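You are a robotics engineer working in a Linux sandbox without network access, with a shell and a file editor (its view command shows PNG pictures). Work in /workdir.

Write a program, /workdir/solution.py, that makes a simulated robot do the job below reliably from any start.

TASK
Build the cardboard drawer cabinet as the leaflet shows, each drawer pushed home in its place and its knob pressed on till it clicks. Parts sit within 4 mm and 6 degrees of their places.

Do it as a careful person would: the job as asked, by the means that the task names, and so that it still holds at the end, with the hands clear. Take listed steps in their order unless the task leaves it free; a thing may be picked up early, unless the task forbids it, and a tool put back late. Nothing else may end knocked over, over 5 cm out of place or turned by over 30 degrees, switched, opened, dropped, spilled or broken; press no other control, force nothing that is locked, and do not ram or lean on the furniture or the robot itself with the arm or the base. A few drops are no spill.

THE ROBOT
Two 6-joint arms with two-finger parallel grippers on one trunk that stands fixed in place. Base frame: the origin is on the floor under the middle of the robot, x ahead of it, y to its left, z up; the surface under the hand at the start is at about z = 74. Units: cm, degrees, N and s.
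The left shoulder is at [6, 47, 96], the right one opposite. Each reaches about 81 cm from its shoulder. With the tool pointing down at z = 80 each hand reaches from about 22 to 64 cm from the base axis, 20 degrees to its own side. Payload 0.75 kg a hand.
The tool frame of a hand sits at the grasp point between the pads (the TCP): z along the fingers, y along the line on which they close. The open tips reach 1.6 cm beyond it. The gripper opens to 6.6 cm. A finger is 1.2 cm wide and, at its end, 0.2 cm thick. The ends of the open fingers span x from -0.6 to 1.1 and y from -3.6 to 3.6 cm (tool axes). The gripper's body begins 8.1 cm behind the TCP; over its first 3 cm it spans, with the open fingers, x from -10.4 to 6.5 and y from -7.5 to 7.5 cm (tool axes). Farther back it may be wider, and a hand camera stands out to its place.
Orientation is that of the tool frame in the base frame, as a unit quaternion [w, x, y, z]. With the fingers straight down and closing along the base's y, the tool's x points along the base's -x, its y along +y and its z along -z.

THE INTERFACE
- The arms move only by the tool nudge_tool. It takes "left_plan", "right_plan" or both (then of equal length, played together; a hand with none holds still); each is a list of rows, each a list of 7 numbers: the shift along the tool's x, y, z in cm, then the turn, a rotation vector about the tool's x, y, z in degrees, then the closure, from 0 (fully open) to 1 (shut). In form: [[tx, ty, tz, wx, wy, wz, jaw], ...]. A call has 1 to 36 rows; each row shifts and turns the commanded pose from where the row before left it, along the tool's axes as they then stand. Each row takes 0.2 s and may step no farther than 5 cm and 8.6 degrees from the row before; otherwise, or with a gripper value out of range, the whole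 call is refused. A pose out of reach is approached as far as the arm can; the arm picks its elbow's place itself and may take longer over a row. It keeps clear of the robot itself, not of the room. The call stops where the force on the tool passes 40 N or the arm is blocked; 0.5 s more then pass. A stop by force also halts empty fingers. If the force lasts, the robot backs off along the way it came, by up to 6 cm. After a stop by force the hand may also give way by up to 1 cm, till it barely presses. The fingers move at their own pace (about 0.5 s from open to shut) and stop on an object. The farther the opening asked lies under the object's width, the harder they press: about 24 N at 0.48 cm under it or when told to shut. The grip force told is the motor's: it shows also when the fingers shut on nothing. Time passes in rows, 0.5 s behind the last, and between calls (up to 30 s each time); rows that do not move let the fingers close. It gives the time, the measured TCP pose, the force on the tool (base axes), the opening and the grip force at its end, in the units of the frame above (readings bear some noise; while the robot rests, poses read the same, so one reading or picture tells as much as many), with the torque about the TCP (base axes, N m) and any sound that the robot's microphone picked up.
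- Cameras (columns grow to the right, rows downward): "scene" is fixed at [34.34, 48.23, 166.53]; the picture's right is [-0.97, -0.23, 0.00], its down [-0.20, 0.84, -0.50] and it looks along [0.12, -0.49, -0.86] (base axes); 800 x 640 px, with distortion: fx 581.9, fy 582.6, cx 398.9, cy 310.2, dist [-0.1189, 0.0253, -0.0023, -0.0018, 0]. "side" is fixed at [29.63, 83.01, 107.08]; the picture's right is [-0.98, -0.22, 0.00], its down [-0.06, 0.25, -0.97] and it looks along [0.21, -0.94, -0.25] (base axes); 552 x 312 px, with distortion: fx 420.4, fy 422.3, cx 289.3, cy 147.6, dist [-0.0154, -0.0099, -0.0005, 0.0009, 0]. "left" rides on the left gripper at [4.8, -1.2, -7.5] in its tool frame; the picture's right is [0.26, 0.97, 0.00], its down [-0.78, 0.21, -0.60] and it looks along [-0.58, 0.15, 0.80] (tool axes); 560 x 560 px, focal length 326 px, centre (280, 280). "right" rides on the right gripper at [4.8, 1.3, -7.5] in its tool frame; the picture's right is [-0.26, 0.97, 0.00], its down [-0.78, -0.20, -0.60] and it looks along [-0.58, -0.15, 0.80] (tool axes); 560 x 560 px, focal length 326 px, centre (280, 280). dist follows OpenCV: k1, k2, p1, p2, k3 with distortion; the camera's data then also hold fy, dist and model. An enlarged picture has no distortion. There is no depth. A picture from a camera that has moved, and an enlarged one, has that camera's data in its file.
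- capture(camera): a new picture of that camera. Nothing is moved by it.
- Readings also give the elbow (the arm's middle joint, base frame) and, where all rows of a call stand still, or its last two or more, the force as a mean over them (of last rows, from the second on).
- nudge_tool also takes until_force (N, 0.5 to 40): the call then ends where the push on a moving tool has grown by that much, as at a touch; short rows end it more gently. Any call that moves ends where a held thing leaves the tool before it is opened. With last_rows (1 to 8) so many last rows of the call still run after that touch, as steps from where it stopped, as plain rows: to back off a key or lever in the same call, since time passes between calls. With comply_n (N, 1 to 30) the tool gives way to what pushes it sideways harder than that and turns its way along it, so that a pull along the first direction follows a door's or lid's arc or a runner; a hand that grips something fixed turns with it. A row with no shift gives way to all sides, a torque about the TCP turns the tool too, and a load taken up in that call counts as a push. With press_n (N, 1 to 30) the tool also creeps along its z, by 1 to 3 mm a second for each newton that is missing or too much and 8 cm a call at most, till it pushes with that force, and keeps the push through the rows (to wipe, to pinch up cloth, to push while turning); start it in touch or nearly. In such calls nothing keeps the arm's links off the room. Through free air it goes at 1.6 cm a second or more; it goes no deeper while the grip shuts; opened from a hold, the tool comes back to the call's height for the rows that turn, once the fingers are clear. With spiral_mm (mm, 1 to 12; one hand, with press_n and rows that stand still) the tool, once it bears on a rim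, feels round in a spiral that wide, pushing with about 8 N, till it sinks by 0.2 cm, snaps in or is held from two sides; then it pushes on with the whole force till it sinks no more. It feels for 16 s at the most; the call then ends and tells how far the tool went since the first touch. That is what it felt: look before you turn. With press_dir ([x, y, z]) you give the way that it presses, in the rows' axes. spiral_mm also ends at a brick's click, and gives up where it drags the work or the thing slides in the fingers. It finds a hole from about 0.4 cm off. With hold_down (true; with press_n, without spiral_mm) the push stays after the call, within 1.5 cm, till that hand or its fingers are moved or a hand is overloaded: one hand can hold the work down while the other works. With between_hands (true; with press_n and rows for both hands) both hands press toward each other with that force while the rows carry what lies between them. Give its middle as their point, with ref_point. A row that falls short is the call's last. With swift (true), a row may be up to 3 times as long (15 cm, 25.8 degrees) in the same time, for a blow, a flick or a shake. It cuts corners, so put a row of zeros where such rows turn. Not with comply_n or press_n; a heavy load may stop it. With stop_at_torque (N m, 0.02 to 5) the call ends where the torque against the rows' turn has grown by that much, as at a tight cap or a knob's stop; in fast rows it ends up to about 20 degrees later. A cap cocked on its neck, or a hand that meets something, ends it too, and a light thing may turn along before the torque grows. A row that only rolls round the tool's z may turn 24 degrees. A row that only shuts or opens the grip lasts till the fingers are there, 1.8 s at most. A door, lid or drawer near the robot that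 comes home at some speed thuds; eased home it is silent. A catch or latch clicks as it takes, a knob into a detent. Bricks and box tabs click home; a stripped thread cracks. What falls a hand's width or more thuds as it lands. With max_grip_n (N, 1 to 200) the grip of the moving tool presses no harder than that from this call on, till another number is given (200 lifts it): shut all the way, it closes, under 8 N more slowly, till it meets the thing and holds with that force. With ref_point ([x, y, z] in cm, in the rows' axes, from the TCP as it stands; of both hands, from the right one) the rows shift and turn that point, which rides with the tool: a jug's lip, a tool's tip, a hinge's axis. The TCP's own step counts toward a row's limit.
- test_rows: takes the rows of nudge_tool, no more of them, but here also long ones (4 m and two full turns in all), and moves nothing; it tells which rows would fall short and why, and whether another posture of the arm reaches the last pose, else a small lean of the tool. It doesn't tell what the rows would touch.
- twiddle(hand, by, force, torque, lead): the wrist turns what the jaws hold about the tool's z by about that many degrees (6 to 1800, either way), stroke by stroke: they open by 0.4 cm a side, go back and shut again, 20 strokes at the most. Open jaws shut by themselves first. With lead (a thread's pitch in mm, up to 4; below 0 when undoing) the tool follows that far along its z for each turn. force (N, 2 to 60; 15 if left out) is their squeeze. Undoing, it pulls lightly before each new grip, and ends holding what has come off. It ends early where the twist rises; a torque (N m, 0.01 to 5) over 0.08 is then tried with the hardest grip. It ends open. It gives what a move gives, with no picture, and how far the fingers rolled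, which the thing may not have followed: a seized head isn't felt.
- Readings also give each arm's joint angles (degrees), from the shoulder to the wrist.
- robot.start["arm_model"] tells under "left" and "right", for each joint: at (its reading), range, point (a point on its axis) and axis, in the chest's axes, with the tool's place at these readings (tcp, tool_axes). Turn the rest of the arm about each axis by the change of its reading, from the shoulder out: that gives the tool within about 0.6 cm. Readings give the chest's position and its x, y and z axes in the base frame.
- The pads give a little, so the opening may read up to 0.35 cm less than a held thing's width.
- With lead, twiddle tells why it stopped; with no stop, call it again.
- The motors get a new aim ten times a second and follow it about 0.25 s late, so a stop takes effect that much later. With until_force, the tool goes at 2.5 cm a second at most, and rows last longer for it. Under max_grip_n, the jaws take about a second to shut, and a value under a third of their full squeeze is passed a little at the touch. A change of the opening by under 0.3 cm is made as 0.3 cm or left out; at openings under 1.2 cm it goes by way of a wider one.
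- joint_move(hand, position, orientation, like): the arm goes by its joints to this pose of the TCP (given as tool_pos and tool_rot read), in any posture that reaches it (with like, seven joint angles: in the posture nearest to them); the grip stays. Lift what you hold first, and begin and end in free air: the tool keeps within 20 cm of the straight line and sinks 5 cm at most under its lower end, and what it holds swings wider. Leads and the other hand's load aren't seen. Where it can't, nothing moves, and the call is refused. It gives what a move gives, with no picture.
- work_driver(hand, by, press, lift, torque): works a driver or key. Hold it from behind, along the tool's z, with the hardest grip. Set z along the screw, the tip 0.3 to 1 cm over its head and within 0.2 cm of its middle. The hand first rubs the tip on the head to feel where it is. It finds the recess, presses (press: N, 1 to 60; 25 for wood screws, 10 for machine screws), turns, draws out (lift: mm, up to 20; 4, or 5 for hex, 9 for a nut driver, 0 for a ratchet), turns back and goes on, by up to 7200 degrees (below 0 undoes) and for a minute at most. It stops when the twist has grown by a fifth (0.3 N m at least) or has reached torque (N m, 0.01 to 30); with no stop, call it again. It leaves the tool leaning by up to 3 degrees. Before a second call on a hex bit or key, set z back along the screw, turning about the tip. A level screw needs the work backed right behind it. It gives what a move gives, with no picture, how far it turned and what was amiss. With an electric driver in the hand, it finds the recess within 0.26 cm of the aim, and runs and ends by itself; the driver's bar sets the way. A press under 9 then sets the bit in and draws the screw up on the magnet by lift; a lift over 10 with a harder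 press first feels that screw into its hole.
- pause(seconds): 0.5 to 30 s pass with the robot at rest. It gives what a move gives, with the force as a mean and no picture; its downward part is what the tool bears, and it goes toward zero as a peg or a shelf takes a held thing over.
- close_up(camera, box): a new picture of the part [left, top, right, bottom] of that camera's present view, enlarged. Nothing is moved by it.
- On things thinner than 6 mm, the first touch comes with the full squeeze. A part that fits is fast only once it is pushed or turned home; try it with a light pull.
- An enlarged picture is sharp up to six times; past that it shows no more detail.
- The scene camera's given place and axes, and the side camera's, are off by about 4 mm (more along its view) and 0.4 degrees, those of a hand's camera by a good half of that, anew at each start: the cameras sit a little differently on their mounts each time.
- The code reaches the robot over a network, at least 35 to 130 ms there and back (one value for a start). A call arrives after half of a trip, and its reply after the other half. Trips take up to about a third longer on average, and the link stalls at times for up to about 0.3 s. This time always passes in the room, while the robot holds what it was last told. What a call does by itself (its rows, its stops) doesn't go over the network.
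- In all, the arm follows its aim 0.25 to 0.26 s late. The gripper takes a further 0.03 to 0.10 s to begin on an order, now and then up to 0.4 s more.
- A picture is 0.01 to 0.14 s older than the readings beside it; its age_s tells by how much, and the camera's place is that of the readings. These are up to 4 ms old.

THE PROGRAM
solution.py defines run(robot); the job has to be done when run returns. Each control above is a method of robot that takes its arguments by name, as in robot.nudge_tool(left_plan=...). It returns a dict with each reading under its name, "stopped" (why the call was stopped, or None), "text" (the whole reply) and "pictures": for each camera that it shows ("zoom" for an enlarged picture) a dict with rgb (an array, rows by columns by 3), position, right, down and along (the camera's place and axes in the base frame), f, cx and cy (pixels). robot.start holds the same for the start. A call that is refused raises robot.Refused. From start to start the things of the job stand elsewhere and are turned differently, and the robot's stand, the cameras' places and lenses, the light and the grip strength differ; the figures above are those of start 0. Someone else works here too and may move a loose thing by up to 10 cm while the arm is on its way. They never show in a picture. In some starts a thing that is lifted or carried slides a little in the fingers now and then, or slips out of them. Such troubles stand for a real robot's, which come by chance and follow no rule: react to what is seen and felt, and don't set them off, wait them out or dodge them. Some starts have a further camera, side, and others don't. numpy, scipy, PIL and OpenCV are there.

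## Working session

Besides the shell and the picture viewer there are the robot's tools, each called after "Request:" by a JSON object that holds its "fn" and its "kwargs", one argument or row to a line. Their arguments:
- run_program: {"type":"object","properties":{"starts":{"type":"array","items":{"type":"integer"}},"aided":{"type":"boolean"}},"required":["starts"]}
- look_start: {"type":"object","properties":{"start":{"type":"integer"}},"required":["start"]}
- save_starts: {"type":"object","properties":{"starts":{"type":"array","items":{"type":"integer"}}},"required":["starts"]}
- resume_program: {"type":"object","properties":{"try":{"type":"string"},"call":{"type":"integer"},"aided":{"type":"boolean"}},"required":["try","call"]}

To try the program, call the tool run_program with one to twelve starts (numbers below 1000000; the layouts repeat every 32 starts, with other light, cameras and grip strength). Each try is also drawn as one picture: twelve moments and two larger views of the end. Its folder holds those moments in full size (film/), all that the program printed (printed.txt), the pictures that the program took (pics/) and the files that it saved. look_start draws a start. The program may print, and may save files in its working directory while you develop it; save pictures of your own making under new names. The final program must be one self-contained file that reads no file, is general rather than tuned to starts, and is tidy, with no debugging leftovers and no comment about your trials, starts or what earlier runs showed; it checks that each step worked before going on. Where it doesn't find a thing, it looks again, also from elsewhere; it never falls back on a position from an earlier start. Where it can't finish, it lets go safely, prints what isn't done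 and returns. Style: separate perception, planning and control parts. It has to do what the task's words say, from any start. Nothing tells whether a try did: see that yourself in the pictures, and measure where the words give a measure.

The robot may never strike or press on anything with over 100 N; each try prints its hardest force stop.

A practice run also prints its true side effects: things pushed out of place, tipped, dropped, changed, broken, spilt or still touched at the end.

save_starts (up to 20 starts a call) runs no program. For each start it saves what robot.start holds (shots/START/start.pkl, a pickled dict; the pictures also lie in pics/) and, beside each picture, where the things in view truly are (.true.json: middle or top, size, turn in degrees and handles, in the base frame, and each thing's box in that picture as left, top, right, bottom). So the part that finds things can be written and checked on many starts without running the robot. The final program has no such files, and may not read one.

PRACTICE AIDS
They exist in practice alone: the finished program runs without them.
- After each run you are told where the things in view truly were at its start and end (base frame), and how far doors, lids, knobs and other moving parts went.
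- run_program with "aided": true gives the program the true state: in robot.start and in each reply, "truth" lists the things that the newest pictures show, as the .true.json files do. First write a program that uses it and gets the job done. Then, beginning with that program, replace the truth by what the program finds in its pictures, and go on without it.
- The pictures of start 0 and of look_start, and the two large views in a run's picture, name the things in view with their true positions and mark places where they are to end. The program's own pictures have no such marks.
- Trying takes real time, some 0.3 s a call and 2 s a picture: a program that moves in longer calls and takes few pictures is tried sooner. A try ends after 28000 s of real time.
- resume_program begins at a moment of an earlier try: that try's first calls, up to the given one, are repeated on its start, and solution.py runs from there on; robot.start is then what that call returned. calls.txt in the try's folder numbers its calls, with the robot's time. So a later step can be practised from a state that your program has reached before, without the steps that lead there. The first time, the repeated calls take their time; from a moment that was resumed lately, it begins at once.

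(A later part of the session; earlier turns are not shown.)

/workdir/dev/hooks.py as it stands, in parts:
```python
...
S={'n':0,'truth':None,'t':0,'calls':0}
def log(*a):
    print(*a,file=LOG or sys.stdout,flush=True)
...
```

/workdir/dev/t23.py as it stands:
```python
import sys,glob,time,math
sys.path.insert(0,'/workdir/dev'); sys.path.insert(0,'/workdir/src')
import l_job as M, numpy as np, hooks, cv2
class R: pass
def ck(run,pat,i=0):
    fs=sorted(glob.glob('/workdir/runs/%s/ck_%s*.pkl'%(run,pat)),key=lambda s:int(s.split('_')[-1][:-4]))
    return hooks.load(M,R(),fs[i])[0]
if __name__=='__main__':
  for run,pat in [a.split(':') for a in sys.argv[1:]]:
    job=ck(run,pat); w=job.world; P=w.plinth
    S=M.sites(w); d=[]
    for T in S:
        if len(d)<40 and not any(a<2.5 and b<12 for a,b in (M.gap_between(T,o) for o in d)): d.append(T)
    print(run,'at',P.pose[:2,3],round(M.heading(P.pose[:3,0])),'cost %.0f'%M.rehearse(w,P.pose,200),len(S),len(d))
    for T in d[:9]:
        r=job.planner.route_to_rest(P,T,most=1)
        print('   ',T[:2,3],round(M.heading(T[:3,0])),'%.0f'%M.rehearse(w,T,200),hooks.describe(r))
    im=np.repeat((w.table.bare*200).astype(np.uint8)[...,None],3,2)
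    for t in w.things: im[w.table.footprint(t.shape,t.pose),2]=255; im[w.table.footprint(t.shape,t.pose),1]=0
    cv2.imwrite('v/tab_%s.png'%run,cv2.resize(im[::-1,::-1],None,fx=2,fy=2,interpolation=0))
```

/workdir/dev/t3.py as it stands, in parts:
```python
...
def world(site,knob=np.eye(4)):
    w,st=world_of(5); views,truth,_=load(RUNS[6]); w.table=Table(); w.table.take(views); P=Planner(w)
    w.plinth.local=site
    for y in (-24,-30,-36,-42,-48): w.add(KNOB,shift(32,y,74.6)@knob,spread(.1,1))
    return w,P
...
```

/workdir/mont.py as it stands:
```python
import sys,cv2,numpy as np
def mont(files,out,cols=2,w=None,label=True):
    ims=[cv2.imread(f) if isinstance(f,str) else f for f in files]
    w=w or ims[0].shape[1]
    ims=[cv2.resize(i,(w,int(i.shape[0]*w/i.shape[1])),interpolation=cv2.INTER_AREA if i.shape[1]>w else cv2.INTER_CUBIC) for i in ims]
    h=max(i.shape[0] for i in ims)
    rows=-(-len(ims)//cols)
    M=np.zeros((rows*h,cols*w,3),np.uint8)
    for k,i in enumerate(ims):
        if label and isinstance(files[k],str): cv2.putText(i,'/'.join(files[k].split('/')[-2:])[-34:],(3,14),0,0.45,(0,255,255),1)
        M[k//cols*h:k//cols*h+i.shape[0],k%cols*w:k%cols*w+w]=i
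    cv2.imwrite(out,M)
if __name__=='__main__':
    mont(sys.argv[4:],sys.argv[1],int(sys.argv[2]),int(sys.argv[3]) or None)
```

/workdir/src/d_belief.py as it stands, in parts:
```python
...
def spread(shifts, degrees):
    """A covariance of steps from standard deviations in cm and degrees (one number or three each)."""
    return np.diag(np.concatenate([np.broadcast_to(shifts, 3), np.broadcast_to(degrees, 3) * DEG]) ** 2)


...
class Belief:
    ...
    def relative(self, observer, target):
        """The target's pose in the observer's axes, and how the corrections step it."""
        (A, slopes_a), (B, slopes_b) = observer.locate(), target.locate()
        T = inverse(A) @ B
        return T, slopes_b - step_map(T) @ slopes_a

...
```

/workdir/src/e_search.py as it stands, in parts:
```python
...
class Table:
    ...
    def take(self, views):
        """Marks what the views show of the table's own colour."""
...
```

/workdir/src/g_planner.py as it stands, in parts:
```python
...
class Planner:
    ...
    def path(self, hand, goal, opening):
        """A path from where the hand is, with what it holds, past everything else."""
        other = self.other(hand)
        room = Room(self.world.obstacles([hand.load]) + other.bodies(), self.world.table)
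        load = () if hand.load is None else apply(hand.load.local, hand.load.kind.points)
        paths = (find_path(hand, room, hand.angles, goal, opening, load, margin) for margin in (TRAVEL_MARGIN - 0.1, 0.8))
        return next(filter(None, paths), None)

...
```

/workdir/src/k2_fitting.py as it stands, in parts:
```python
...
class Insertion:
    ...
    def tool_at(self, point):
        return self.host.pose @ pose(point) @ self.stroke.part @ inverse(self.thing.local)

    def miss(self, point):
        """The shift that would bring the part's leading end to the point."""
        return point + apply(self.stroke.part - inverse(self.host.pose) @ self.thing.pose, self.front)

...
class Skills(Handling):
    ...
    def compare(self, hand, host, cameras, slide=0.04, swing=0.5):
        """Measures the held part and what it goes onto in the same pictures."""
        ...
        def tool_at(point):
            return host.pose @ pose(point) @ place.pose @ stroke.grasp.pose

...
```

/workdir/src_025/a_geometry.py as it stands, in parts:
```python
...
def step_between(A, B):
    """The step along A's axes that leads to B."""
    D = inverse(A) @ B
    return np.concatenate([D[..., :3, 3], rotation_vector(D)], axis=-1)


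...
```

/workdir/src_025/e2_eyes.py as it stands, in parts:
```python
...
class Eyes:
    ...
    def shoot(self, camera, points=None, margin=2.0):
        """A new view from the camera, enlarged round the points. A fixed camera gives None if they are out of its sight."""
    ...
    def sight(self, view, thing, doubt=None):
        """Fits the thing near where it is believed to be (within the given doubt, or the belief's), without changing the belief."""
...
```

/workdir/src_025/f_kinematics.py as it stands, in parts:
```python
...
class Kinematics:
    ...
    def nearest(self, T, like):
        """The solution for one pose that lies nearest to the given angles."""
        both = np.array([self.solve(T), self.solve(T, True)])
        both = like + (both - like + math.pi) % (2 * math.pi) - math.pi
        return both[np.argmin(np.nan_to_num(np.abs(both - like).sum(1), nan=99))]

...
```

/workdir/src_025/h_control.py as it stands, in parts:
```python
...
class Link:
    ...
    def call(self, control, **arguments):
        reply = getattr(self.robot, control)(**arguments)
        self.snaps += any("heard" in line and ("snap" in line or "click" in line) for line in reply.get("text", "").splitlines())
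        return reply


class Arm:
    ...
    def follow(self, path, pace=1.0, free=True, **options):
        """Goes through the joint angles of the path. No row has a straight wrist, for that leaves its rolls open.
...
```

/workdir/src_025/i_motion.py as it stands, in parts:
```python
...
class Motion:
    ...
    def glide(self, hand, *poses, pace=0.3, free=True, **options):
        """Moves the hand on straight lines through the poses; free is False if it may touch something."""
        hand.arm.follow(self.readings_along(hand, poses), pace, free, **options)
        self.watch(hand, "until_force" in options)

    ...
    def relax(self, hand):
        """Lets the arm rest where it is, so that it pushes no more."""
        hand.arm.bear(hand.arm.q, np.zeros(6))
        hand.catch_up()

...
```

```bash
cd /workdir; grep -v "^   #\|TRUTH\|BELIEF\|surprise\|route\|watcher" runs/027_start6/log.txt | cut -c1-130 | head -120
```

```text
== green knob t=0 call=1003 real=0
 pick knob  t=0 call=1003 real=1
    settle 0.26 -> 0.16 in 1
    settle 0.10 -> 0.10 in 0
  close_on right knob  t=1480 call=1009 real=21
    shut 1.63 of 1.72 off [ 0.06  0.   -0.04]
 fit knob green knob  t=1483 call=1012 real=29
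    settle 0.37 -> 0.06 in 2
    settle 0.24 -> 0.05 in 3
    settle 0.25 -> 0.12 in 5
      at [ 0.05 -1.22 -0.02]
      at [ 0.1  -1.08 -0.01]
      at [-0.07 -0.92  0.1 ]
      at [-0.06 -0.89  0.05]
    settle 0.09 -> 0.14 in 6
      at [-0.13 -0.78  0.1 ]
      at [ 0.01 -0.77 -0.05]
      at [-0.04 -0.76 -0.1 ]
   advance from [-0.04 -0.76 -0.1   0.  ] call=1048
      at [-0.22 -0.73 -0.1 ]
   advanced to [-0.35 -0.73 -0.18  0.  ] turn [ 0.4 -0.2 -1.1] short 0.73 asked [-0.04 -0.36 -0.1 ]
      at [ 0.05 -1.16 -0.  ]
    settle 0.15 -> 0.17 in 6
      at [-0.07 -1.21 -0.  ]
      at [-0.33 -1.02  0.07]
      at [-0.13 -0.8  -0.02]
      at [-0.06 -0.9  -0.12]
    settle 0.07 -> 0.08 in 2
      at [-0.02 -0.86 -0.12]
      at [-0.09 -0.76 -0.09]
      at [-0.13 -0.76 -0.09]
   advance from [-0.13 -0.76 -0.09  0.  ] call=1070
      at [-0.27 -0.74 -0.18]
   advanced to [-0.41 -0.73 -0.16  0.  ] turn [-0.3  0.1 -0.4] short 0.73 asked [-0.13 -0.36 -0.09]
      at [-0.04 -1.54 -0.07]
    settle 0.27 -> 0.08 in 2
    settle 0.12 -> 0.02 in 2
      at [ 0.03 -1.19  0.17]
      at [-0.06 -1.11 -0.03]
      at [-0.11 -0.88  0.09]
      at [ 0.02 -0.85  0.16]
    settle 0.07 -> 0.05 in 2
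      at [ 0.05 -0.82  0.04]
      at [-0.07 -0.76  0.01]
      at [-0.15 -0.76  0.07]
   advance from [-0.15 -0.76  0.07  0.  ] call=1092
      at [-0.33 -0.74 -0.13]
   advanced to [-0.51 -0.73 -0.11  0.  ] turn [-0.3 -0.2 -0.3] short 0.74 asked [-0.15 -0.36  0.07]
      at [-0.2  -1.3   0.09]
      at [-0.02 -1.41 -0.03]
    settle 0.12 -> 0.04 in 2
    settle 0.14 -> 0.08 in 4
      at [ 0.1  -1.09 -0.09]
      at [ 0.1  -1.01 -0.07]
      at [-0.02 -0.99 -0.1 ]
      at [ 0.02 -0.83 -0.12]
    settle 0.06 -> 0.04 in 1
      at [ 0.13 -0.81 -0.08]
      at [ 0.03 -0.78 -0.11]
      at [-0.02 -0.78 -0.11]
   advance from [-0.02 -0.78 -0.11  0.  ] call=1116
      at [-0.21 -0.7  -0.16]
   advanced to [-0.38 -0.73 -0.14  0.  ] turn [-0.3  0.2 -0.6] short 0.74 asked [-0.02 -0.36 -0.11]
      at [ 0.03 -1.37 -0.12]
    settle 0.21 -> 0.05 in 3
      at [-0.16 -1.26  0.05]
      at [-0.19 -1.01  0.03]
      at [-0.22 -0.91  0.07]
      at [-0.11 -0.78  0.04]
    settle 0.03 -> 0.03 in 0
      at [-0.13 -0.78 -0.02]
      at [-0.22 -0.75 -0.01]
      at [-0.25 -0.75 -0.02]
   advance from [-0.25 -0.75 -0.02  0.  ] call=1135
      at [-0.52 -0.69 -0.14]
   advanced to [-0.68 -0.73 -0.08  0.  ] turn [-0.6  0.5 -0.4] short 0.75 asked [-0.25 -0.36 -0.02]
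      at [-0.11 -1.45 -0.06]
      at [ 0.1  -1.4   0.04]
    settle 0.06 -> 0.06 in 1
    settle 0.19 -> 0.03 in 2
      at [ 0.09 -1.18  0.04]
      at [ 0.03 -1.01  0.09]
      at [ 0.24 -0.88  0.08]
      at [ 0.03 -0.82  0.12]
    settle 0.10 -> 0.04 in 1
      at [ 0.12 -0.83  0.11]
      at [ 0.03 -0.75  0.22]
      at [ 0.03 -0.74  0.12]
   advance from [ 0.03 -0.74  0.12  0.  ] call=1156
      at [-0.02 -0.74  0.1 ]
   advanced to [-0.32 -0.77  0.11  0.  ] turn [-0.4 -0.4 -0.4] short 0.78 asked [ 0.03 -0.36  0.12]
      at [ 0.16 -1.4   0.08]
    settle 0.25 -> 0.03 in 4
    settle 0.23 -> 0.07 in 2
    settle 0.22 -> 0.06 in 1
      at [ 0.01 -1.25 -0.17]
      at [-0.05 -1.   -0.17]
      at [ 0.08 -0.83 -0.16]
      at [-0.06 -0.81 -0.18]
    settle 0.02 -> 0.02 in 0
      at [-0.17 -0.82 -0.18]
      at [-0.18 -0.76 -0.07]
      at [-0.21 -0.74 -0.08]
   advance from [-0.21 -0.74 -0.08  0.  ] call=1181
      at [-0.3  -0.75 -0.17]
   advanced to [-0.52 -0.72 -0.34  0.  ] turn [ 0.7 -1.1  0.2] short 0.73 asked [-0.21 -0.36 -0.08]
      at [-0.19 -1.31 -0.17]
    settle 0.36 -> 0.04 in 3
    settle 0.22 -> 0.05 in 1
    settle 0.14 -> 0.03 in 2
      at [-0.18 -1.15  0.28]
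      at [ 0.09 -0.95  0.16]
      at [-0.05 -0.96  0.03]
      at [-0.28 -0.84  0.38]
    settle 0.30 -> 0.04 in 5
      at [-0.22 -0.75  0.21]
      at [-0.19 -0.73  0.21]
      at [-0.26 -0.63  0.31]
   advance from [-0.26 -0.63  0.31  0.  ] call=1210
      at [-0.3  -0.6   0.22]
```

```bash
cd /workdir; grep -B14 "advanced to" runs/027_start6/log.txt | grep "knob(held)\|advanced\|green" | cut -c1-120 | head -30; grep "watcher \[" runs/027_start6/log.txt | head -3
```

```text
   #504 left green drawer s0.41 n223 c0.76 ok [-0.14 -0.01  0.05] [ 0.1 -0.4 -0.4]
   #505 right green drawer s0.89 n290 c0.90 ok [ 0.04  0.05 -0.04] [-0.1  0.1  0.6]
   #506 scene green drawer s0.00 n0 c0.00 -- [0. 0. 0.] [0. 0. 0.]
   #504 left knob(held) s0.54 n31 c0.90 ok [ 0.11 -0.02 -0.07] [-1.2  1.1  1. ]
   #505 right knob(held) s0.61 n67 c0.92 ok [-0.18 -0.08  0.07] [ 0.3 -0.7 -0.5]
   #506 scene knob(held) s0.68 n12 c0.00 -- [-0.07  0.04 -0.08] [ 0.1 -0.2 -0.1]
   advanced to [-0.35 -0.73 -0.18  0.  ] turn [ 0.4 -0.2 -1.1] short 0.73 asked [-0.04 -0.36 -0.1 ]
   #509 left green drawer s0.40 n220 c0.76 ok [ 0.    0.02 -0.  ] [ 0.  -0.1 -0.3]
   #510 right green drawer s0.90 n294 c0.89 ok [ 0.01  0.   -0.03] [-0.1  0.2  0.3]
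   #511 scene green drawer s0.00 n0 c0.00 -- [ 0. -0.  0.] [0. 0. 0.]
   #509 left knob(held) s0.52 n32 c0.91 ok [ 0.03 -0.04 -0.03] [-0.5  0.6  0.9]
   #510 right knob(held) s0.64 n69 c0.92 ok [-0.19 -0.07  0.08] [-0.1 -0.3 -0.4]
   #511 scene knob(held) s0.69 n12 c0.00 -- [-0.08  0.04 -0.1 ] [ 0.1 -0.2 -0.1]
   advanced to [-0.41 -0.73 -0.16  0.  ] turn [-0.3  0.1 -0.4] short 0.73 asked [-0.13 -0.36 -0.09]
   #516 left green drawer s0.25 n208 c0.80 NO [-0.1  -0.06  0.02] [-0.4 -0.1 -0.1]
   #517 right green drawer s0.90 n295 c0.89 ok [-0.02  0.02 -0.04] [-0.   0.2  0.1]
   #518 scene green drawer s0.00 n0 c0.00 -- [-0. -0.  0.] [0. 0. 0.]
   #516 left green drawer s0.33 n206 c0.83 ok [-0.14 -0.09  0.05] [-0.2  0.   0.1]
   #517 right green drawer s0.90 n295 c0.89 ok [ 0.12  0.1  -0.07] [0.1 0.2 0. ]
   #516 left green drawer s0.27 n220 c0.80 NO [-0.03 -0.02  0.01] [-0.3 -0.   0.1]
   #517 right green drawer s0.90 n295 c0.90 ok [-0.02  0.02 -0.04] [-0.   0.3  0.2]
   #516 left green drawer s0.28 n222 c0.77 NO [-0.06 -0.05  0.02] [-0.5 -0.1  0. ]
   #517 right green drawer s0.90 n295 c0.90 ok [-0.    0.   -0.01] [-0.1  0.1  0.1]
   #516 left knob(held) s0.53 n32 c0.90 ok [ 0.01 -0.06 -0.02] [-1.5  0.9  0.9]
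   #517 right knob(held) s0.65 n69 c0.92 ok [-0.16 -0.06  0.07] [-0.1 -0.4 -0.3]
   #518 scene knob(held) s0.73 n12 c0.00 -- [-0.05  0.04 -0.09] [ 0.1 -0.1 -0. ]
   advanced to [-0.51 -0.73 -0.11  0.  ] turn [-0.3 -0.2 -0.3] short 0.74 asked [-0.15 -0.36  0.07]
   #523 left green drawer s0.44 n203 c0.76 ok [0.   0.03 0.  ] [-0.  -0.2 -0.4]
   #524 right green drawer s0.90 n293 c0.87 ok [ 0.01 -0.01 -0.05] [0.  0.2 0.3]
   #525 scene green drawer s0.00 n0 c0.00 -- [0. 0. 0.] [0. 0. 0.]
    watcher ['left', 'right'] [29. 13. 87.]
    watcher ['left', 'right'] [39.  9. 96.]
```

```bash
cd /workdir; python mont.py v/m.png 2 800 runs/027_start6/o/502.jpg runs/027_start6/o/503.jpg runs/027_start6/o/504.jpg runs/027_start6/o/505.jpg
```

```text
(no output)
```

View /workdir/v/m.png

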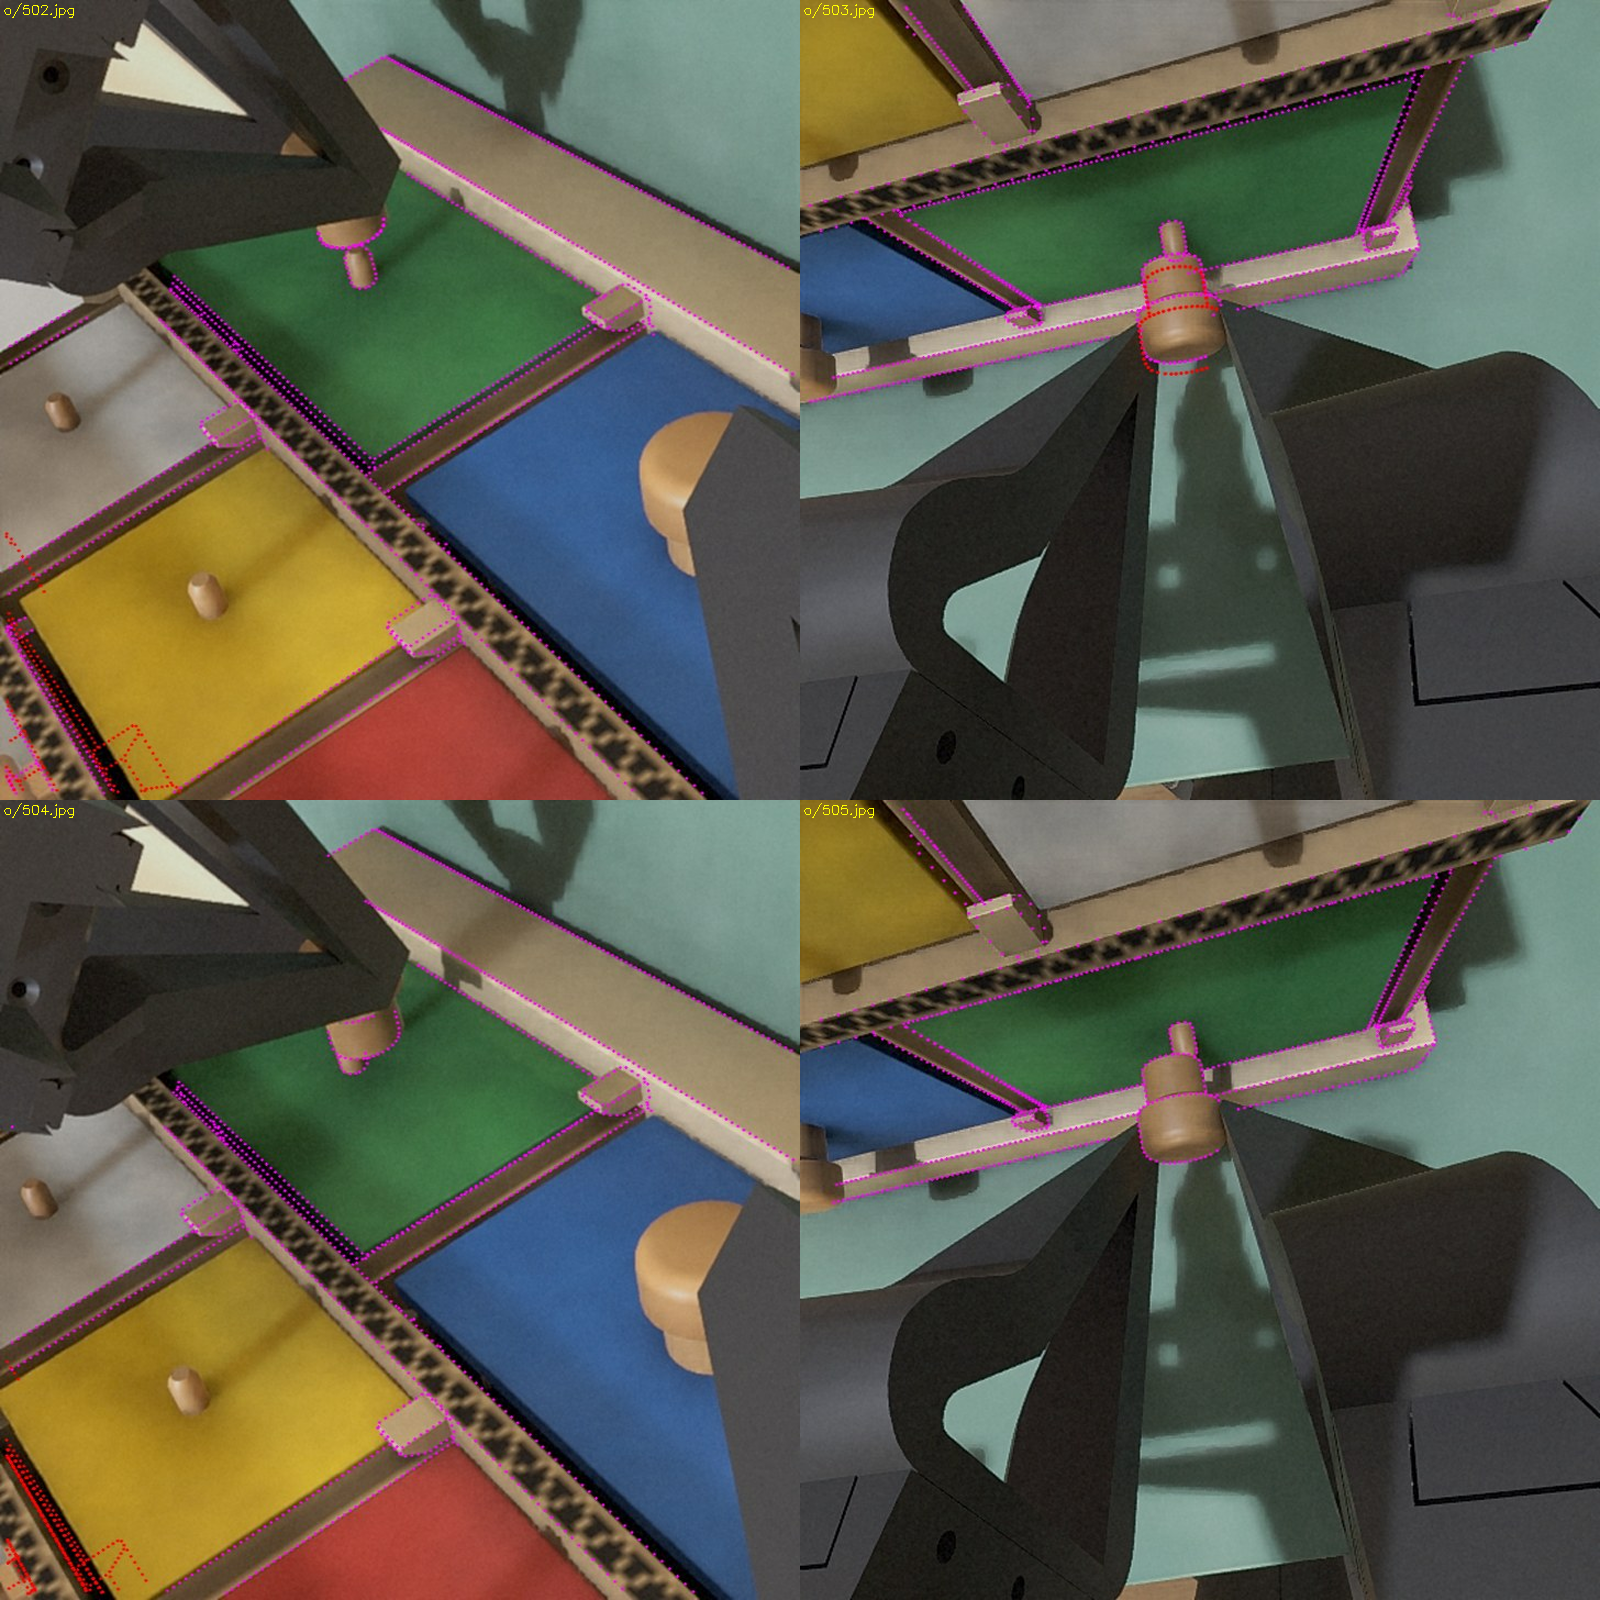

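```bash
cd /workdir; ls runs/027_start6/pics | head -12; ls runs/027_start6/pics | wc -l; python - <<'EOF'
import cv2,numpy as np
out=[]
for n,(x,y) in (('502',(358,245)),('503',(375,270)),('504',(360,240))):
    im=cv2.imread('/workdir/runs/027_start6/o/%s.jpg'%n); s=im.shape[0]/800; x,y=int(x*s),int(y*s); r=int(75*s)
    out.append(cv2.resize(im[y-r:y+r,x-r:x+r],(600,600),interpolation=cv2.INTER_CUBIC))
cv2.imwrite('/workdir/v/m.png',np.hstack(out))
EOF
```

```text
1059_zoom.json
1059_zoom.png
1061_right.json
1061_right.png
1064_right.json
1064_right.png
1068_zoom.json
1068_zoom.png
1071_zoom.json
1071_zoom.png
1072_right.json
1072_right.png
222
```

View /workdir/v/m.png

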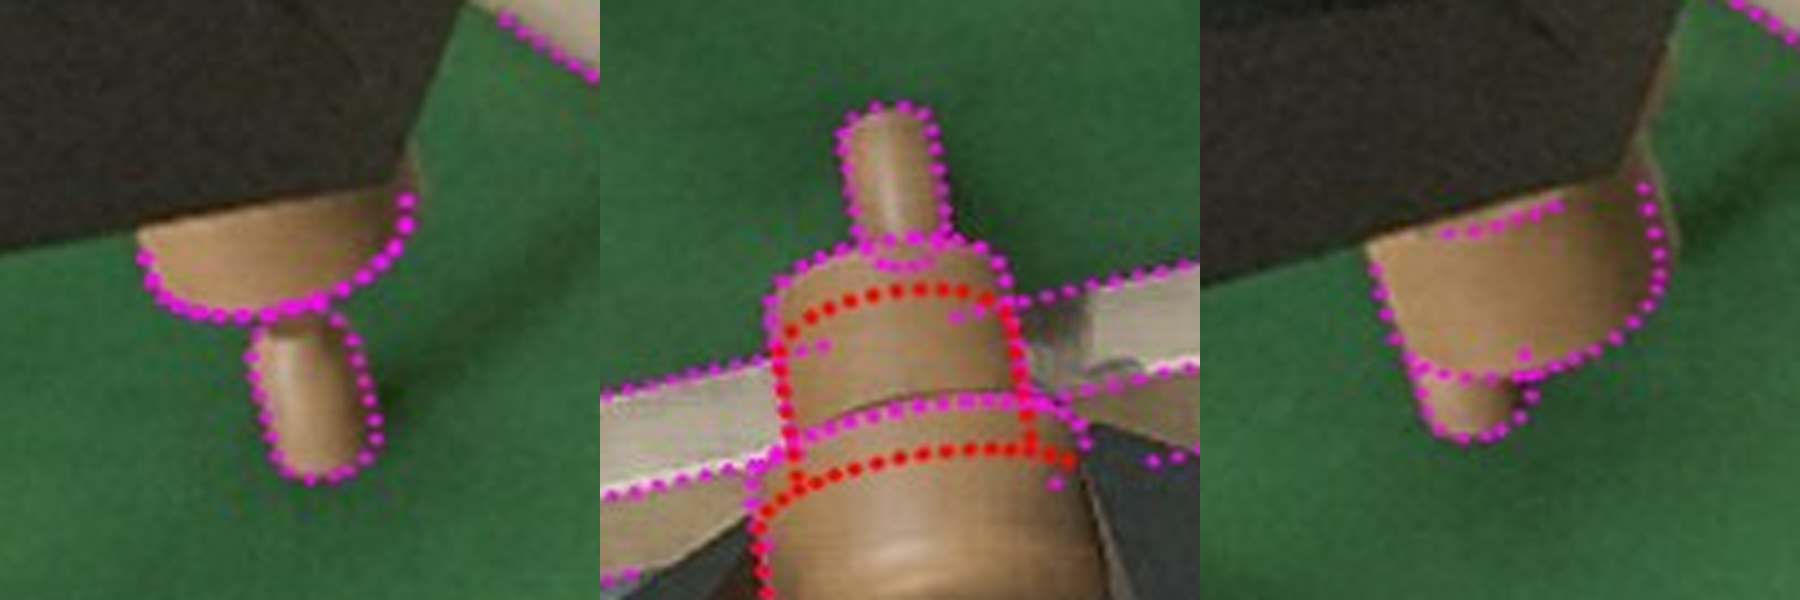

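```bash
cd /workdir; cat > solution.py <<'EOF'
import sys
sys.path[:0]=['/workdir/src','/workdir/dev']
import hooks, l_job as M, numpy as np
def run(robot):
    def press(self,ins):
        hand=ins.hand
        self.aim(ins,lambda: ins.gate-0.8*M.Y,0.1)
        self.compare(hand,ins.host,ins.cameras)
        def look(tag):
            v=self.eyes.shoot(hand.side); T0,_=self.world.belief.relative(self.world.cameras[hand.side],ins.host)
            s=self.eyes.sight(v,ins.host,M.spread(0.3,0.6)); d=M.step_between(T0,s.fit.pose)
            hooks.log('EXP',tag,'q',((hand.arm.q-q0)/M.DEG).round(2),'resid',d[:3].round(3),(d[3:]/M.DEG).round(2),'%.2f'%s.fit.support)
        q0=hand.arm.q.copy(); look('start')
        for j,step in ((0,.25),(2,.3),(3,.6),(4,.5)):
            for sg in (1,1,-1,-1,-1,-1,1,1) if j==0 else (1,1,-1,-1):
                hand.arm.follow([hand.arm.q+sg*step*M.DEG*np.eye(6)[j]],0.2); look('j%d %+d'%(j,sg))
        raise hooks.Done
    M.Skills.press=press
    hooks.run(M,robot,resume='/workdir/runs/025_start6/ck_green_knob_1003.pkl',advances=40,limit=500)
EOF
```

```text
(no output)
```

Request:
{"fn": "resume_program", "kwargs": {
  "try": "025_start6",
  "call": 1003,
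  "aided": true
}}

```text
start 6: the program ran to its end; ended at 1532 s after 63 calls; force stops 0; side effects: cab knob1 is still touched; picture: runs/028_start6/film.png
truly, at the start (base frame, cm): cabinet plinth middle [59.8, -3.3, 75.7], turned -93.0 degrees; cabinet wall middle [53.2, 35.8, 77.4], turned -89.0 degrees; cabinet wall middle [53.3, 31.9, 77.4], turned -89.0 degrees; cabinet wall middle [53.4, 28.0, 77.4], turned -89.0 degrees; cabinet wall middle [53.4, 24.1, 77.4], turned -89.0 degrees; cabinet wall middle [53.5, 20.2, 77.4], turned -89.0 degrees; cabinet wall middle [53.6, 16.3, 77.4], turned -89.0 degrees; cabinet wall middle [53.7, 12.4, 77.4], turned -89.0 degrees; cabinet back middle [63.4, 24.3, 80.5], turned -89.0 degrees; cabinet deck middle [61.8, -41.3, 75.8], turned 87.0 degrees; cabinet roof middle [40.3, 23.9, 76.3], turned -89.0 degrees; wide blue drawer middle [48.9, -42.5, 79.1], turned -89.0 degrees; wide green drawer middle [48.6, -30.5, 79.1], turned -89.0 degrees; narrow red drawer middle [40.8, -36.6, 79.1], turned -89.0 degrees; narrow yellow drawer middle [40.9, -45.8, 79.1], turned -89.0 degrees; narrow white drawer middle [40.6, -27.4, 79.1], turned -89.0 degrees
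truly, at the end (base frame, cm): cabinet plinth middle [48.5, -4.0, 75.7], turned -92.0 degrees; cabinet wall middle [48.0, -13.5, 85.0], turned -93.0 degrees; cabinet wall middle [48.2, -7.1, 85.0], turned -93.0 degrees; cabinet wall middle [48.5, -0.7, 85.0], turned -93.0 degrees; cabinet wall middle [48.7, 5.7, 85.0], turned -93.0 degrees; cabinet wall middle [47.7, -13.5, 78.8], turned 88.0 degrees; cabinet wall middle [48.1, -3.9, 78.8], turned -92.0 degrees; cabinet wall middle [48.5, 5.7, 78.8], turned -92.0 degrees; cabinet back middle [53.2, -4.1, 81.9], turned -92.0 degrees; cabinet deck middle [48.1, -3.9, 82.1], turned -92.0 degrees; cabinet roof middle [49.0, -3.9, 88.8], turned -93.0 degrees; wide blue drawer middle [47.6, 1.0, 78.6], turned -92.0 degrees; wide green drawer middle [47.1, -8.7, 78.6], turned -93.0 degrees; narrow red drawer middle [48.0, 2.4, 84.8], turned -93.0 degrees; narrow yellow drawer middle [47.7, -3.8, 84.8], turned -92.0 degrees; narrow white drawer middle [47.5, -10.2, 84.8], turned -93.0 degrees
```

```bash
cd /workdir; grep "EXP\|Error\|END" runs/028_start6/log.txt | cut -c1-150
```

```text
EXP start q [-0.    0.01 -0.05  0.01 -0.   -0.02] resid [-0.01  0.    0.  ] [-0.03  0.08  0.07] 0.57
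EXP j0 +1 q [ 0.44  0.45 -0.81 -0.13  0.24 -0.14] resid [-0.02  0.01 -0.01] [-0.03  0.1   0.1 ] 0.55
EXP j0 +1 q [ 0.49  0.68 -1.31 -0.09  0.24 -0.32] resid [-0.03 -0.02 -0.01] [-0.04  0.05  0.07] 0.57
EXP j0 -1 q [ 0.45  0.82 -1.59 -0.17  0.2  -0.36] resid [-0.    0.02 -0.01] [-0.06  0.07  0.09] 0.56
EXP j0 -1 q [ 0.31  1.15 -2.01 -0.15  0.23 -0.39] resid [-0.03 -0.01  0.  ] [-0.05  0.06  0.08] 0.56
EXP j0 -1 q [ 0.06  1.26 -2.11 -0.56 -0.06 -0.03] resid [-0.04  0.   -0.02] [-0.11  0.05  0.11] 0.56
EXP j0 -1 q [-0.27  1.41 -2.45 -0.53 -0.2  -0.05] resid [-0.03 -0.01 -0.02] [-0.1   0.04  0.08] 0.53
EXP j0 +1 q [ 0.01  1.86 -3.28 -0.46 -0.19 -0.35] resid [-0.04 -0.   -0.01] [-0.08  0.05  0.09] 0.52
EXP j0 +1 q [ 0.35  2.07 -3.58 -0.47 -0.18 -0.38] resid [-0.03  0.02 -0.01] [-0.11  0.02  0.09] 0.54
EXP j2 +1 q [ 0.42  2.13 -3.3  -1.17 -0.2   0.37] resid [-0.05 -0.02 -0.02] [-0.1   0.1   0.13] 0.54
EXP j2 +1 q [ 0.5   2.19 -3.2  -1.46 -0.22  0.56] resid [-0.03 -0.02  0.01] [-0.09  0.06  0.1 ] 0.56
EXP j2 -1 q [ 0.55  2.45 -3.89 -1.35 -0.25  0.07] resid [-0.02  0.   -0.02] [-0.13  0.03  0.11] 0.53
EXP j2 -1 q [ 0.61  2.49 -4.1  -1.48 -0.31  0.27] resid [-0.05  0.   -0.01] [-0.07  0.01  0.07] 0.52
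EXP j3 +1 q [ 0.72  2.62 -4.34 -1.12 -0.34  0.35] resid [-0.04 -0.01  0.01] [-0.09  0.01  0.09] 0.56
EXP j3 +1 q [ 0.85  2.83 -4.64 -1.01 -0.34  0.31] resid [-0.05  0.01  0.01] [-0.12 -0.01  0.06] 0.56
EXP j3 -1 q [ 0.87  2.95 -5.04 -1.24 -0.46  0.49] resid [-0.04  0.03 -0.  ] [-0.12 -0.04  0.06] 0.55
EXP j3 -1 q [ 0.94  3.24 -5.47 -1.83 -0.47  0.49] resid [-0.04 -0.01 -0.02] [-0.11  0.04  0.09] 0.51
EXP j4 +1 q [ 0.94  3.25 -5.51 -2.48 -0.48  0.59] resid [-0.04 -0.01  0.01] [-0.03  0.09  0.15] 0.51
EXP j4 +1 q [ 0.94  3.34 -5.64 -2.79  0.12  0.71] resid [-0.03 -0.01  0.01] [-0.04  0.07  0.17] 0.51
EXP j4 -1 q [ 0.93  3.56 -6.   -2.77 -0.59  0.65] resid [-0.06  0.01  0.02] [0.04 0.09 0.17] 0.51
EXP j4 -1 q [ 1.13  3.92 -6.49 -3.09 -0.86  0.86] resid [-0.05 -0.   -0.02] [-0.11  0.15  0.15] 0.53
END t=1532 calls=1066 real=173
```

```bash
cd /workdir; tail -32 runs/028_start6/moves.txt | cut -d' ' -f1,5- | sed 's/q \[[^]]*\] dq/dq/' | cut -c1-150; python - <<'EOF'
import sys; sys.path.insert(0,'/workdir/dev')
from t23 import *
job=ck('025_start6','green_knob',0)
for h in job.world.hands.values(): print(np.degrees(h.arm.friction.state.T))
EOF
```

```text
1004 dq [-26.3 -30.6  70.3  78.5 -88.   61.8] lead [ 0.8  0.1  0.3  1.4 -0.2 -0.1] at [ 34.4 -20.9  79.8] F [-0.7, 0.1, 3.6]
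1006 dq [-0.7  5.7 -3.7 -2.4 -0.5  2.2] lead [ 0.3 -0.   0.1 -0.1  0.2  0.8] at [ 35.4 -20.1  77.5] F [-2.4, -2.3, 3.1]
1007 dq [-0.6 -0.7 -0.1 -2.3  0.3  1.9] lead [ 0.5 -1.1  0.1  0.9  0.1 -0.2] at [ 35.7 -19.9  78. ] F [-1.1, 0.7, -4.3]
1008 dq [-0.   0.6 -0.1  1.4  0.1 -0.1] lead [0.5 0.1 0.2 0.7 0.1 0.1] at [ 35.7 -20.2  77.6] F [-1.3, -1.5, 2.2]
1009 dq [ 0.3 -0.1 -0.   0.6  0.2 -1.3] lead [ 0.7  0.1  0.2  0.1 -0.1  0.3] at [ 35.6 -20.1  77.6] F [-1.7, -3.8, 2.5]
1011 dq [-0.9  4.9 -4.  -2.7 -0.8  1.7] lead [0.5 0.1 0.  0.8 0.1 0. ] at [ 37.  -19.1  75.9] F [-2.5, -1.6, 3.1]
1012 dq [-0.   0.  -0.   0.1 -0.   0. ] lead [0.5 0.  0.1 0.7 0.1 0. ] at [ 37.1 -19.1  75.9] F [-1.8, -0.9, 1.6]
1013 dq [ 0.  -7.5  0.8  3.4  6.3 -3.5] lead [ 0.5 -1.1  0.8  0.6  0.2  0.1] at [ 37.2 -19.1  79.4] F [4.0, 2.9, -4.1]
1015 dq [ 23.9  15.1 -33.9 -82.1  69.8 -50.6] lead [ 0.7  0.  -0.2  0.4 -0.1  0.2] at [36.5 -8.2 80.2] F [-2.4, -3.6, 1.9]
1016 dq [   7.7   -8.3   61.5   53.8 -104.5  -79.9] lead [ 0.2 -0.2  1.2 -0.2 -0.5  0.2] at [32.3  4.7 85.2] F [0.4, -0.9, 2.5]
1021 dq [-3.8  2.8 -3.6 -1.1 -2.  -2.5] lead [ 0.3  0.2 -0.4  0.6  0.1 -0.2] at [39.7 -8.  79.4] F [-2.7, -4.7, 1.8]
1027 dq [ 0.4  0.3 -0.4 -0.1  0.3 -0.2] lead [ 0.4 -0.1  0.   0.5 -0.3  0. ] at [39.6 -7.4 79.4] F [-1.2, -4.8, 1.9]
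1029 dq [-0.   0.  -0.2  0.1  0.1 -0.3] lead [ 0.7 -0.   0.1  0.3 -0.2  0.3] at [39.7 -7.2 79.4] F [-1.9, -3.3, 3.2]
1031 dq [-0.1  0.  -0.1  0.1  0.1 -0.2] lead [ 0.2 -0.   0.   0.3 -0.3  0.3] at [39.8 -7.  79.4] F [-2.2, -5.2, 2.5]
1033 dq [-0.2  0.2 -0.1  0.2  0.1 -0.1] lead [ 0.1 -0.2  0.1  0.2 -0.3  0.3] at [39.9 -7.  79.3] F [-1.7, -3.3, 2.4]
1035 dq [-0.3 -0.1  0.2 -0.4 -0.3  0.3] lead [ 0.2  0.  -0.2  0.8  0.  -0.1] at [40.2 -7.  79.3] F [-2.4, -3.7, 1.4]
1037 dq [-0.4  0.  -0.   0.  -0.1 -0.1] lead [ 0.3 -0.  -0.   0.4 -0.   0.1] at [40.5 -7.  79.3] F [-2.4, -4.5, 2.0]
1039 dq [ 0.2  0.3 -0.5  0.2  0.1 -0.4] lead [ 0.7 -0.3  0.5  0.2 -0.2  0.5] at [40.4 -6.5 79.2] F [-0.9, -2.5, 0.9]
1041 dq [0.3 0.  0.1 0.  0.  0. ] lead [ 0.6 -0.2  0.1  0.4 -0.1  0.3] at [40.2 -6.2 79.2] F [-1.5, -5.2, 1.5]
1043 dq [-0.  -0.2  0.7 -0.7 -0.   0.7] lead [ 0.7 -0.   0.5  1.1 -0.1 -0.4] at [40.2 -6.2 79.2] F [-0.2, 1.4, 2.7]
1045 dq [ 0.  -0.1  0.4 -0.2  0.   0.2] lead [ 0.7 -0.   0.4  0.6 -0.2 -0.2] at [40.2 -6.2 79.1] F [-0.6, -0.4, 1.7]
1047 dq [ 0.   0.1 -0.4  0.2  0.1 -0.5] lead [ 0.6 -0.2  0.3  0.2 -0.2  0.4] at [40.2 -5.9 79.2] F [-0.6, -2.9, 2.2]
1049 dq [ 0.  -0.1  0.1 -0.1  0.   0.1] lead [ 0.6 -0.  -0.2  0.5 -0.2 -0. ] at [40.2 -5.7 79.2] F [-2.4, -4.2, 2.6]
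1051 dq [-0.  -0.   0.1  0.4 -0.   0.1] lead [ 0.7 -0.  -0.1  0.6 -0.2  0. ] at [40.2 -5.6 79.2] F [-1.8, -4.7, 0.9]
1053 dq [0.1 0.  0.1 0.1 0.  0. ] lead [ 0.6 -0.1 -0.1  1.2 -0.2  0. ] at [40.1 -5.4 79.1] F [-2.0, -5.3, 3.0]
1055 dq [ 0.  -0.  -0.1 -0.1 -0.   0.2] lead [ 0.6 -0.   0.   0.3 -0.2 -0.1] at [40.2 -5.1 79.2] F [-1.9, -4.5, 2.4]
1057 dq [ 0.   0.1 -0.2 -0.5  0.1 -0. ] lead [ 0.6 -0.2  0.1  0.1 -0.3 -0. ] at [40.3 -4.8 79.3] F [-2.8, -4.5, 2.0]
1059 dq [-0.1 -0.1  0.2 -0.5  0.   0. ] lead [ 0.7  0.  -0.2  0.7  0.4 -0. ] at [40.4 -4.8 79.4] F [-2.1, -3.8, 2.4]
1061 dq [-0.1 -0.1  0.2 -0.2  0.6 -0. ] lead [ 0.7  0.  -0.2  0.7  0.3 -0. ] at [40.5 -4.8 79.5] F [-2.4, -5.6, 1.8]
1063 dq [-0.   0.  -0.   0.1 -0.6 -0.1] lead [ 0.7 -0.  -0.1  0.5 -0.1  0.1] at [40.5 -4.5 79.4] F [-1.7, -5.5, 2.9]
1065 dq [ 0.2  0.2 -0.1 -0.3 -0.2  0.3] lead [ 0.5 -0.2 -0.1  0.8 -0.5 -0.2] at [40.4 -4.1 79.3] F [-2.0, -5.0, 2.9]
[[-0.13 -1.59  1.83 -0.09 -1.07 -0.06]
 [ 0.11  0.78  0.22  0.02  0.15  0.11]]
[[ 0.44 -1.3   0.63  0.63 -0.01  0.28]
 [ 0.17  0.81  0.3   0.18  0.14  0.1 ]]
```

```bash
cd /workdir; cat > solution.py <<'EOF'
import sys
sys.path[:0]=['/workdir/src','/workdir/dev']
import hooks, l_job as M, numpy as np
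def run(robot):
    def press(self,ins):
        hand=ins.hand; arm=hand.arm
        def show(tag,r=None):
            hooks.log('EXP %-8s'%tag,'t %.1f'%hooks.S['reply'].get('time_s',0),'lead',((arm.kinematics.nearest(arm.aim,arm.q)-arm.q)/M.DEG).round(2),'at',-ins.miss(np.zeros(3)))
        def wait(ts):
            for t in ts: arm.take(arm.link.call('pause',seconds=t)); show('pause')
        hooks.log('EXP',np.degrees(arm.friction.state.T).round(2).tolist())
        for y in (-1.9,-1.7):
            self.motion.glide(hand,ins.tool_at(y*M.Y),pace=0.1); show('glide')
        wait((.5,.5,1,2,4))
        for y in (-1.4,-1.2): self.motion.glide(hand,ins.tool_at(y*M.Y),pace=0.1); show('glide')
        self.eyes.shoot(hand.side); show('picture'); wait((.5,2))
        self.motion.glide(hand,ins.tool_at(-2.5*M.Y),pace=0.1); show('back'); wait((.5,1,4))
        for y in (-2.2,-2.0): self.motion.glide(hand,ins.tool_at(y*M.Y),pace=0.1); show('glide')
        self.motion.relax(hand); show('relax'); wait((.5,1,4))
        raise hooks.Done
    M.Skills.press=press
    hooks.run(M,robot,resume='/workdir/runs/025_start6/ck_green_knob_1003.pkl',advances=40,limit=500)
EOF
```

```text
(no output)
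```

Request:
{"fn": "resume_program", "kwargs": {
  "try": "025_start6",
  "call": 1003,
  "aided": true
}}

```text
start 6: the program ran to its end; ended at 1542 s after 40 calls; force stops 0; side effects: cab knob1 is still touched; picture: runs/029_start6/film.png
truly, at the start (base frame, cm): cabinet plinth middle [59.8, -3.3, 75.7], turned -93.0 degrees; cabinet wall middle [53.2, 35.8, 77.4], turned -89.0 degrees; cabinet wall middle [53.3, 31.9, 77.4], turned -89.0 degrees; cabinet wall middle [53.4, 28.0, 77.4], turned -89.0 degrees; cabinet wall middle [53.4, 24.1, 77.4], turned -89.0 degrees; cabinet wall middle [53.5, 20.2, 77.4], turned -89.0 degrees; cabinet wall middle [53.6, 16.3, 77.4], turned -89.0 degrees; cabinet wall middle [53.7, 12.4, 77.4], turned -89.0 degrees; cabinet back middle [63.4, 24.3, 80.5], turned -89.0 degrees; cabinet deck middle [61.8, -41.3, 75.8], turned 87.0 degrees; cabinet roof middle [40.3, 23.9, 76.3], turned -89.0 degrees; wide blue drawer middle [48.9, -42.5, 79.1], turned -89.0 degrees; wide green drawer middle [48.6, -30.5, 79.1], turned -89.0 degrees; narrow red drawer middle [40.8, -36.6, 79.1], turned -89.0 degrees; narrow yellow drawer middle [40.9, -45.8, 79.1], turned -89.0 degrees; narrow white drawer middle [40.6, -27.4, 79.1], turned -89.0 degrees
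truly, at the end (base frame, cm): cabinet plinth middle [48.5, -4.0, 75.7], turned -92.0 degrees; cabinet wall middle [48.0, -13.5, 85.0], turned -93.0 degrees; cabinet wall middle [48.2, -7.1, 85.0], turned -93.0 degrees; cabinet wall middle [48.5, -0.7, 85.0], turned -93.0 degrees; cabinet wall middle [48.7, 5.7, 85.0], turned -93.0 degrees; cabinet wall middle [47.7, -13.5, 78.8], turned 88.0 degrees; cabinet wall middle [48.1, -3.9, 78.8], turned -92.0 degrees; cabinet wall middle [48.5, 5.7, 78.8], turned -92.0 degrees; cabinet back middle [53.2, -4.1, 81.9], turned -92.0 degrees; cabinet deck middle [48.1, -3.9, 82.1], turned -92.0 degrees; cabinet roof middle [49.0, -3.9, 88.8], turned -93.0 degrees; wide blue drawer middle [47.6, 1.0, 78.6], turned -92.0 degrees; wide green drawer middle [47.1, -8.7, 78.6], turned -93.0 degrees; narrow red drawer middle [48.0, 2.4, 84.8], turned -93.0 degrees; narrow yellow drawer middle [47.7, -3.8, 84.8], turned -92.0 degrees; narrow white drawer middle [47.5, -10.2, 84.8], turned -93.0 degrees
```

```bash
cd /workdir; grep "EXP\|Error\|END" runs/029_start6/log.txt | cut -c1-150
```

```text
EXP [[0.47, -0.51, 0.1, 0.69, -0.26, -0.23], [0.22, 0.59, 0.33, 0.03, 0.04, 0.13]]
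EXP glide    t 1503.4 lead [ 0.68  0.01  0.12  0.27 -0.09  0.52] at [-0.2  -1.9   0.02]
EXP glide    t 1504.4 lead [ 0.33 -0.08  0.73  0.49 -0.04  0.09] at [-0.   -1.63 -0.05]
EXP pause    t 1505.5 lead [ 0.32 -0.12  0.76  0.42 -0.12  0.06] at [ 0.02 -1.64 -0.08]
EXP pause    t 1506.7 lead [ 0.33 -0.13  0.72  0.48 -0.1   0.09] at [ 0.04 -1.64 -0.1 ]
EXP pause    t 1508.3 lead [ 0.32 -0.16  0.7   0.5  -0.1   0.05] at [ 0.05 -1.65 -0.13]
EXP pause    t 1510.9 lead [ 0.34 -0.2   0.66  0.52 -0.08  0.  ] at [ 0.09 -1.65 -0.18]
EXP pause    t 1515.5 lead [ 0.37 -0.23  0.63  0.45 -0.13  0.09] at [ 0.16 -1.65 -0.23]
EXP glide    t 1516.6 lead [ 0.14 -1.34 -0.28  1.1  -0.12 -0.72] at [-0.03 -1.54 -0.17]
EXP glide    t 1517.6 lead [ 0.08 -1.42  0.13  0.36 -0.06  0.36] at [-0.2  -1.3   0.06]
EXP picture  t 0.0 lead [ 0.03 -1.61  0.46  0.45 -0.01  0.28] at [-0.4  -1.26  0.05]
EXP pause    t 1518.9 lead [ 0.1  -1.4   0.16  0.44 -0.06  0.32] at [-0.23 -1.26  0.1 ]
EXP pause    t 1521.5 lead [ 0.11 -1.33  0.27  0.37 -0.07  0.34] at [-0.29 -1.22  0.21]
EXP back     t 1523.4 lead [ 0.65 -1.73  1.03 -0.06  0.06  0.66] at [ 0.01 -2.48 -0.24]
EXP pause    t 1524.5 lead [ 0.64 -1.71  1.01 -0.06  0.05  0.65] at [ 0.02 -2.49 -0.23]
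EXP pause    t 1526.2 lead [ 0.63 -1.65  0.95 -0.07  0.03  0.65] at [ 0.04 -2.5  -0.2 ]
EXP pause    t 1530.8 lead [ 0.58 -1.52  0.83  0.   -0.06  0.59] at [ 0.06 -2.53 -0.11]
EXP glide    t 1531.8 lead [ 0.22 -0.26 -0.09  0.52 -0.21 -0.37] at [ 0.12 -2.13  0.04]
EXP glide    t 1532.9 lead [ 0.34 -0.16  0.14  0.52 -0.35  0.11] at [-0.03 -1.85  0.2 ]
EXP relax    t 1534.3 lead [ 0.5  -0.92  0.54  0.39 -0.17  0.1 ] at [-0.02 -1.86  0.19]
EXP pause    t 1535.4 lead [ 0.5  -0.92  0.54  0.39 -0.17  0.1 ] at [-0.02 -1.86  0.19]
EXP pause    t 1537.1 lead [ 0.49 -0.9   0.49  0.43 -0.15  0.14] at [-0.02 -1.87  0.19]
EXP pause    t 1541.7 lead [ 0.49 -0.84  0.44  0.43 -0.12  0.14] at [-0.02 -1.88  0.21]
END t=1534 calls=1043 real=155
```

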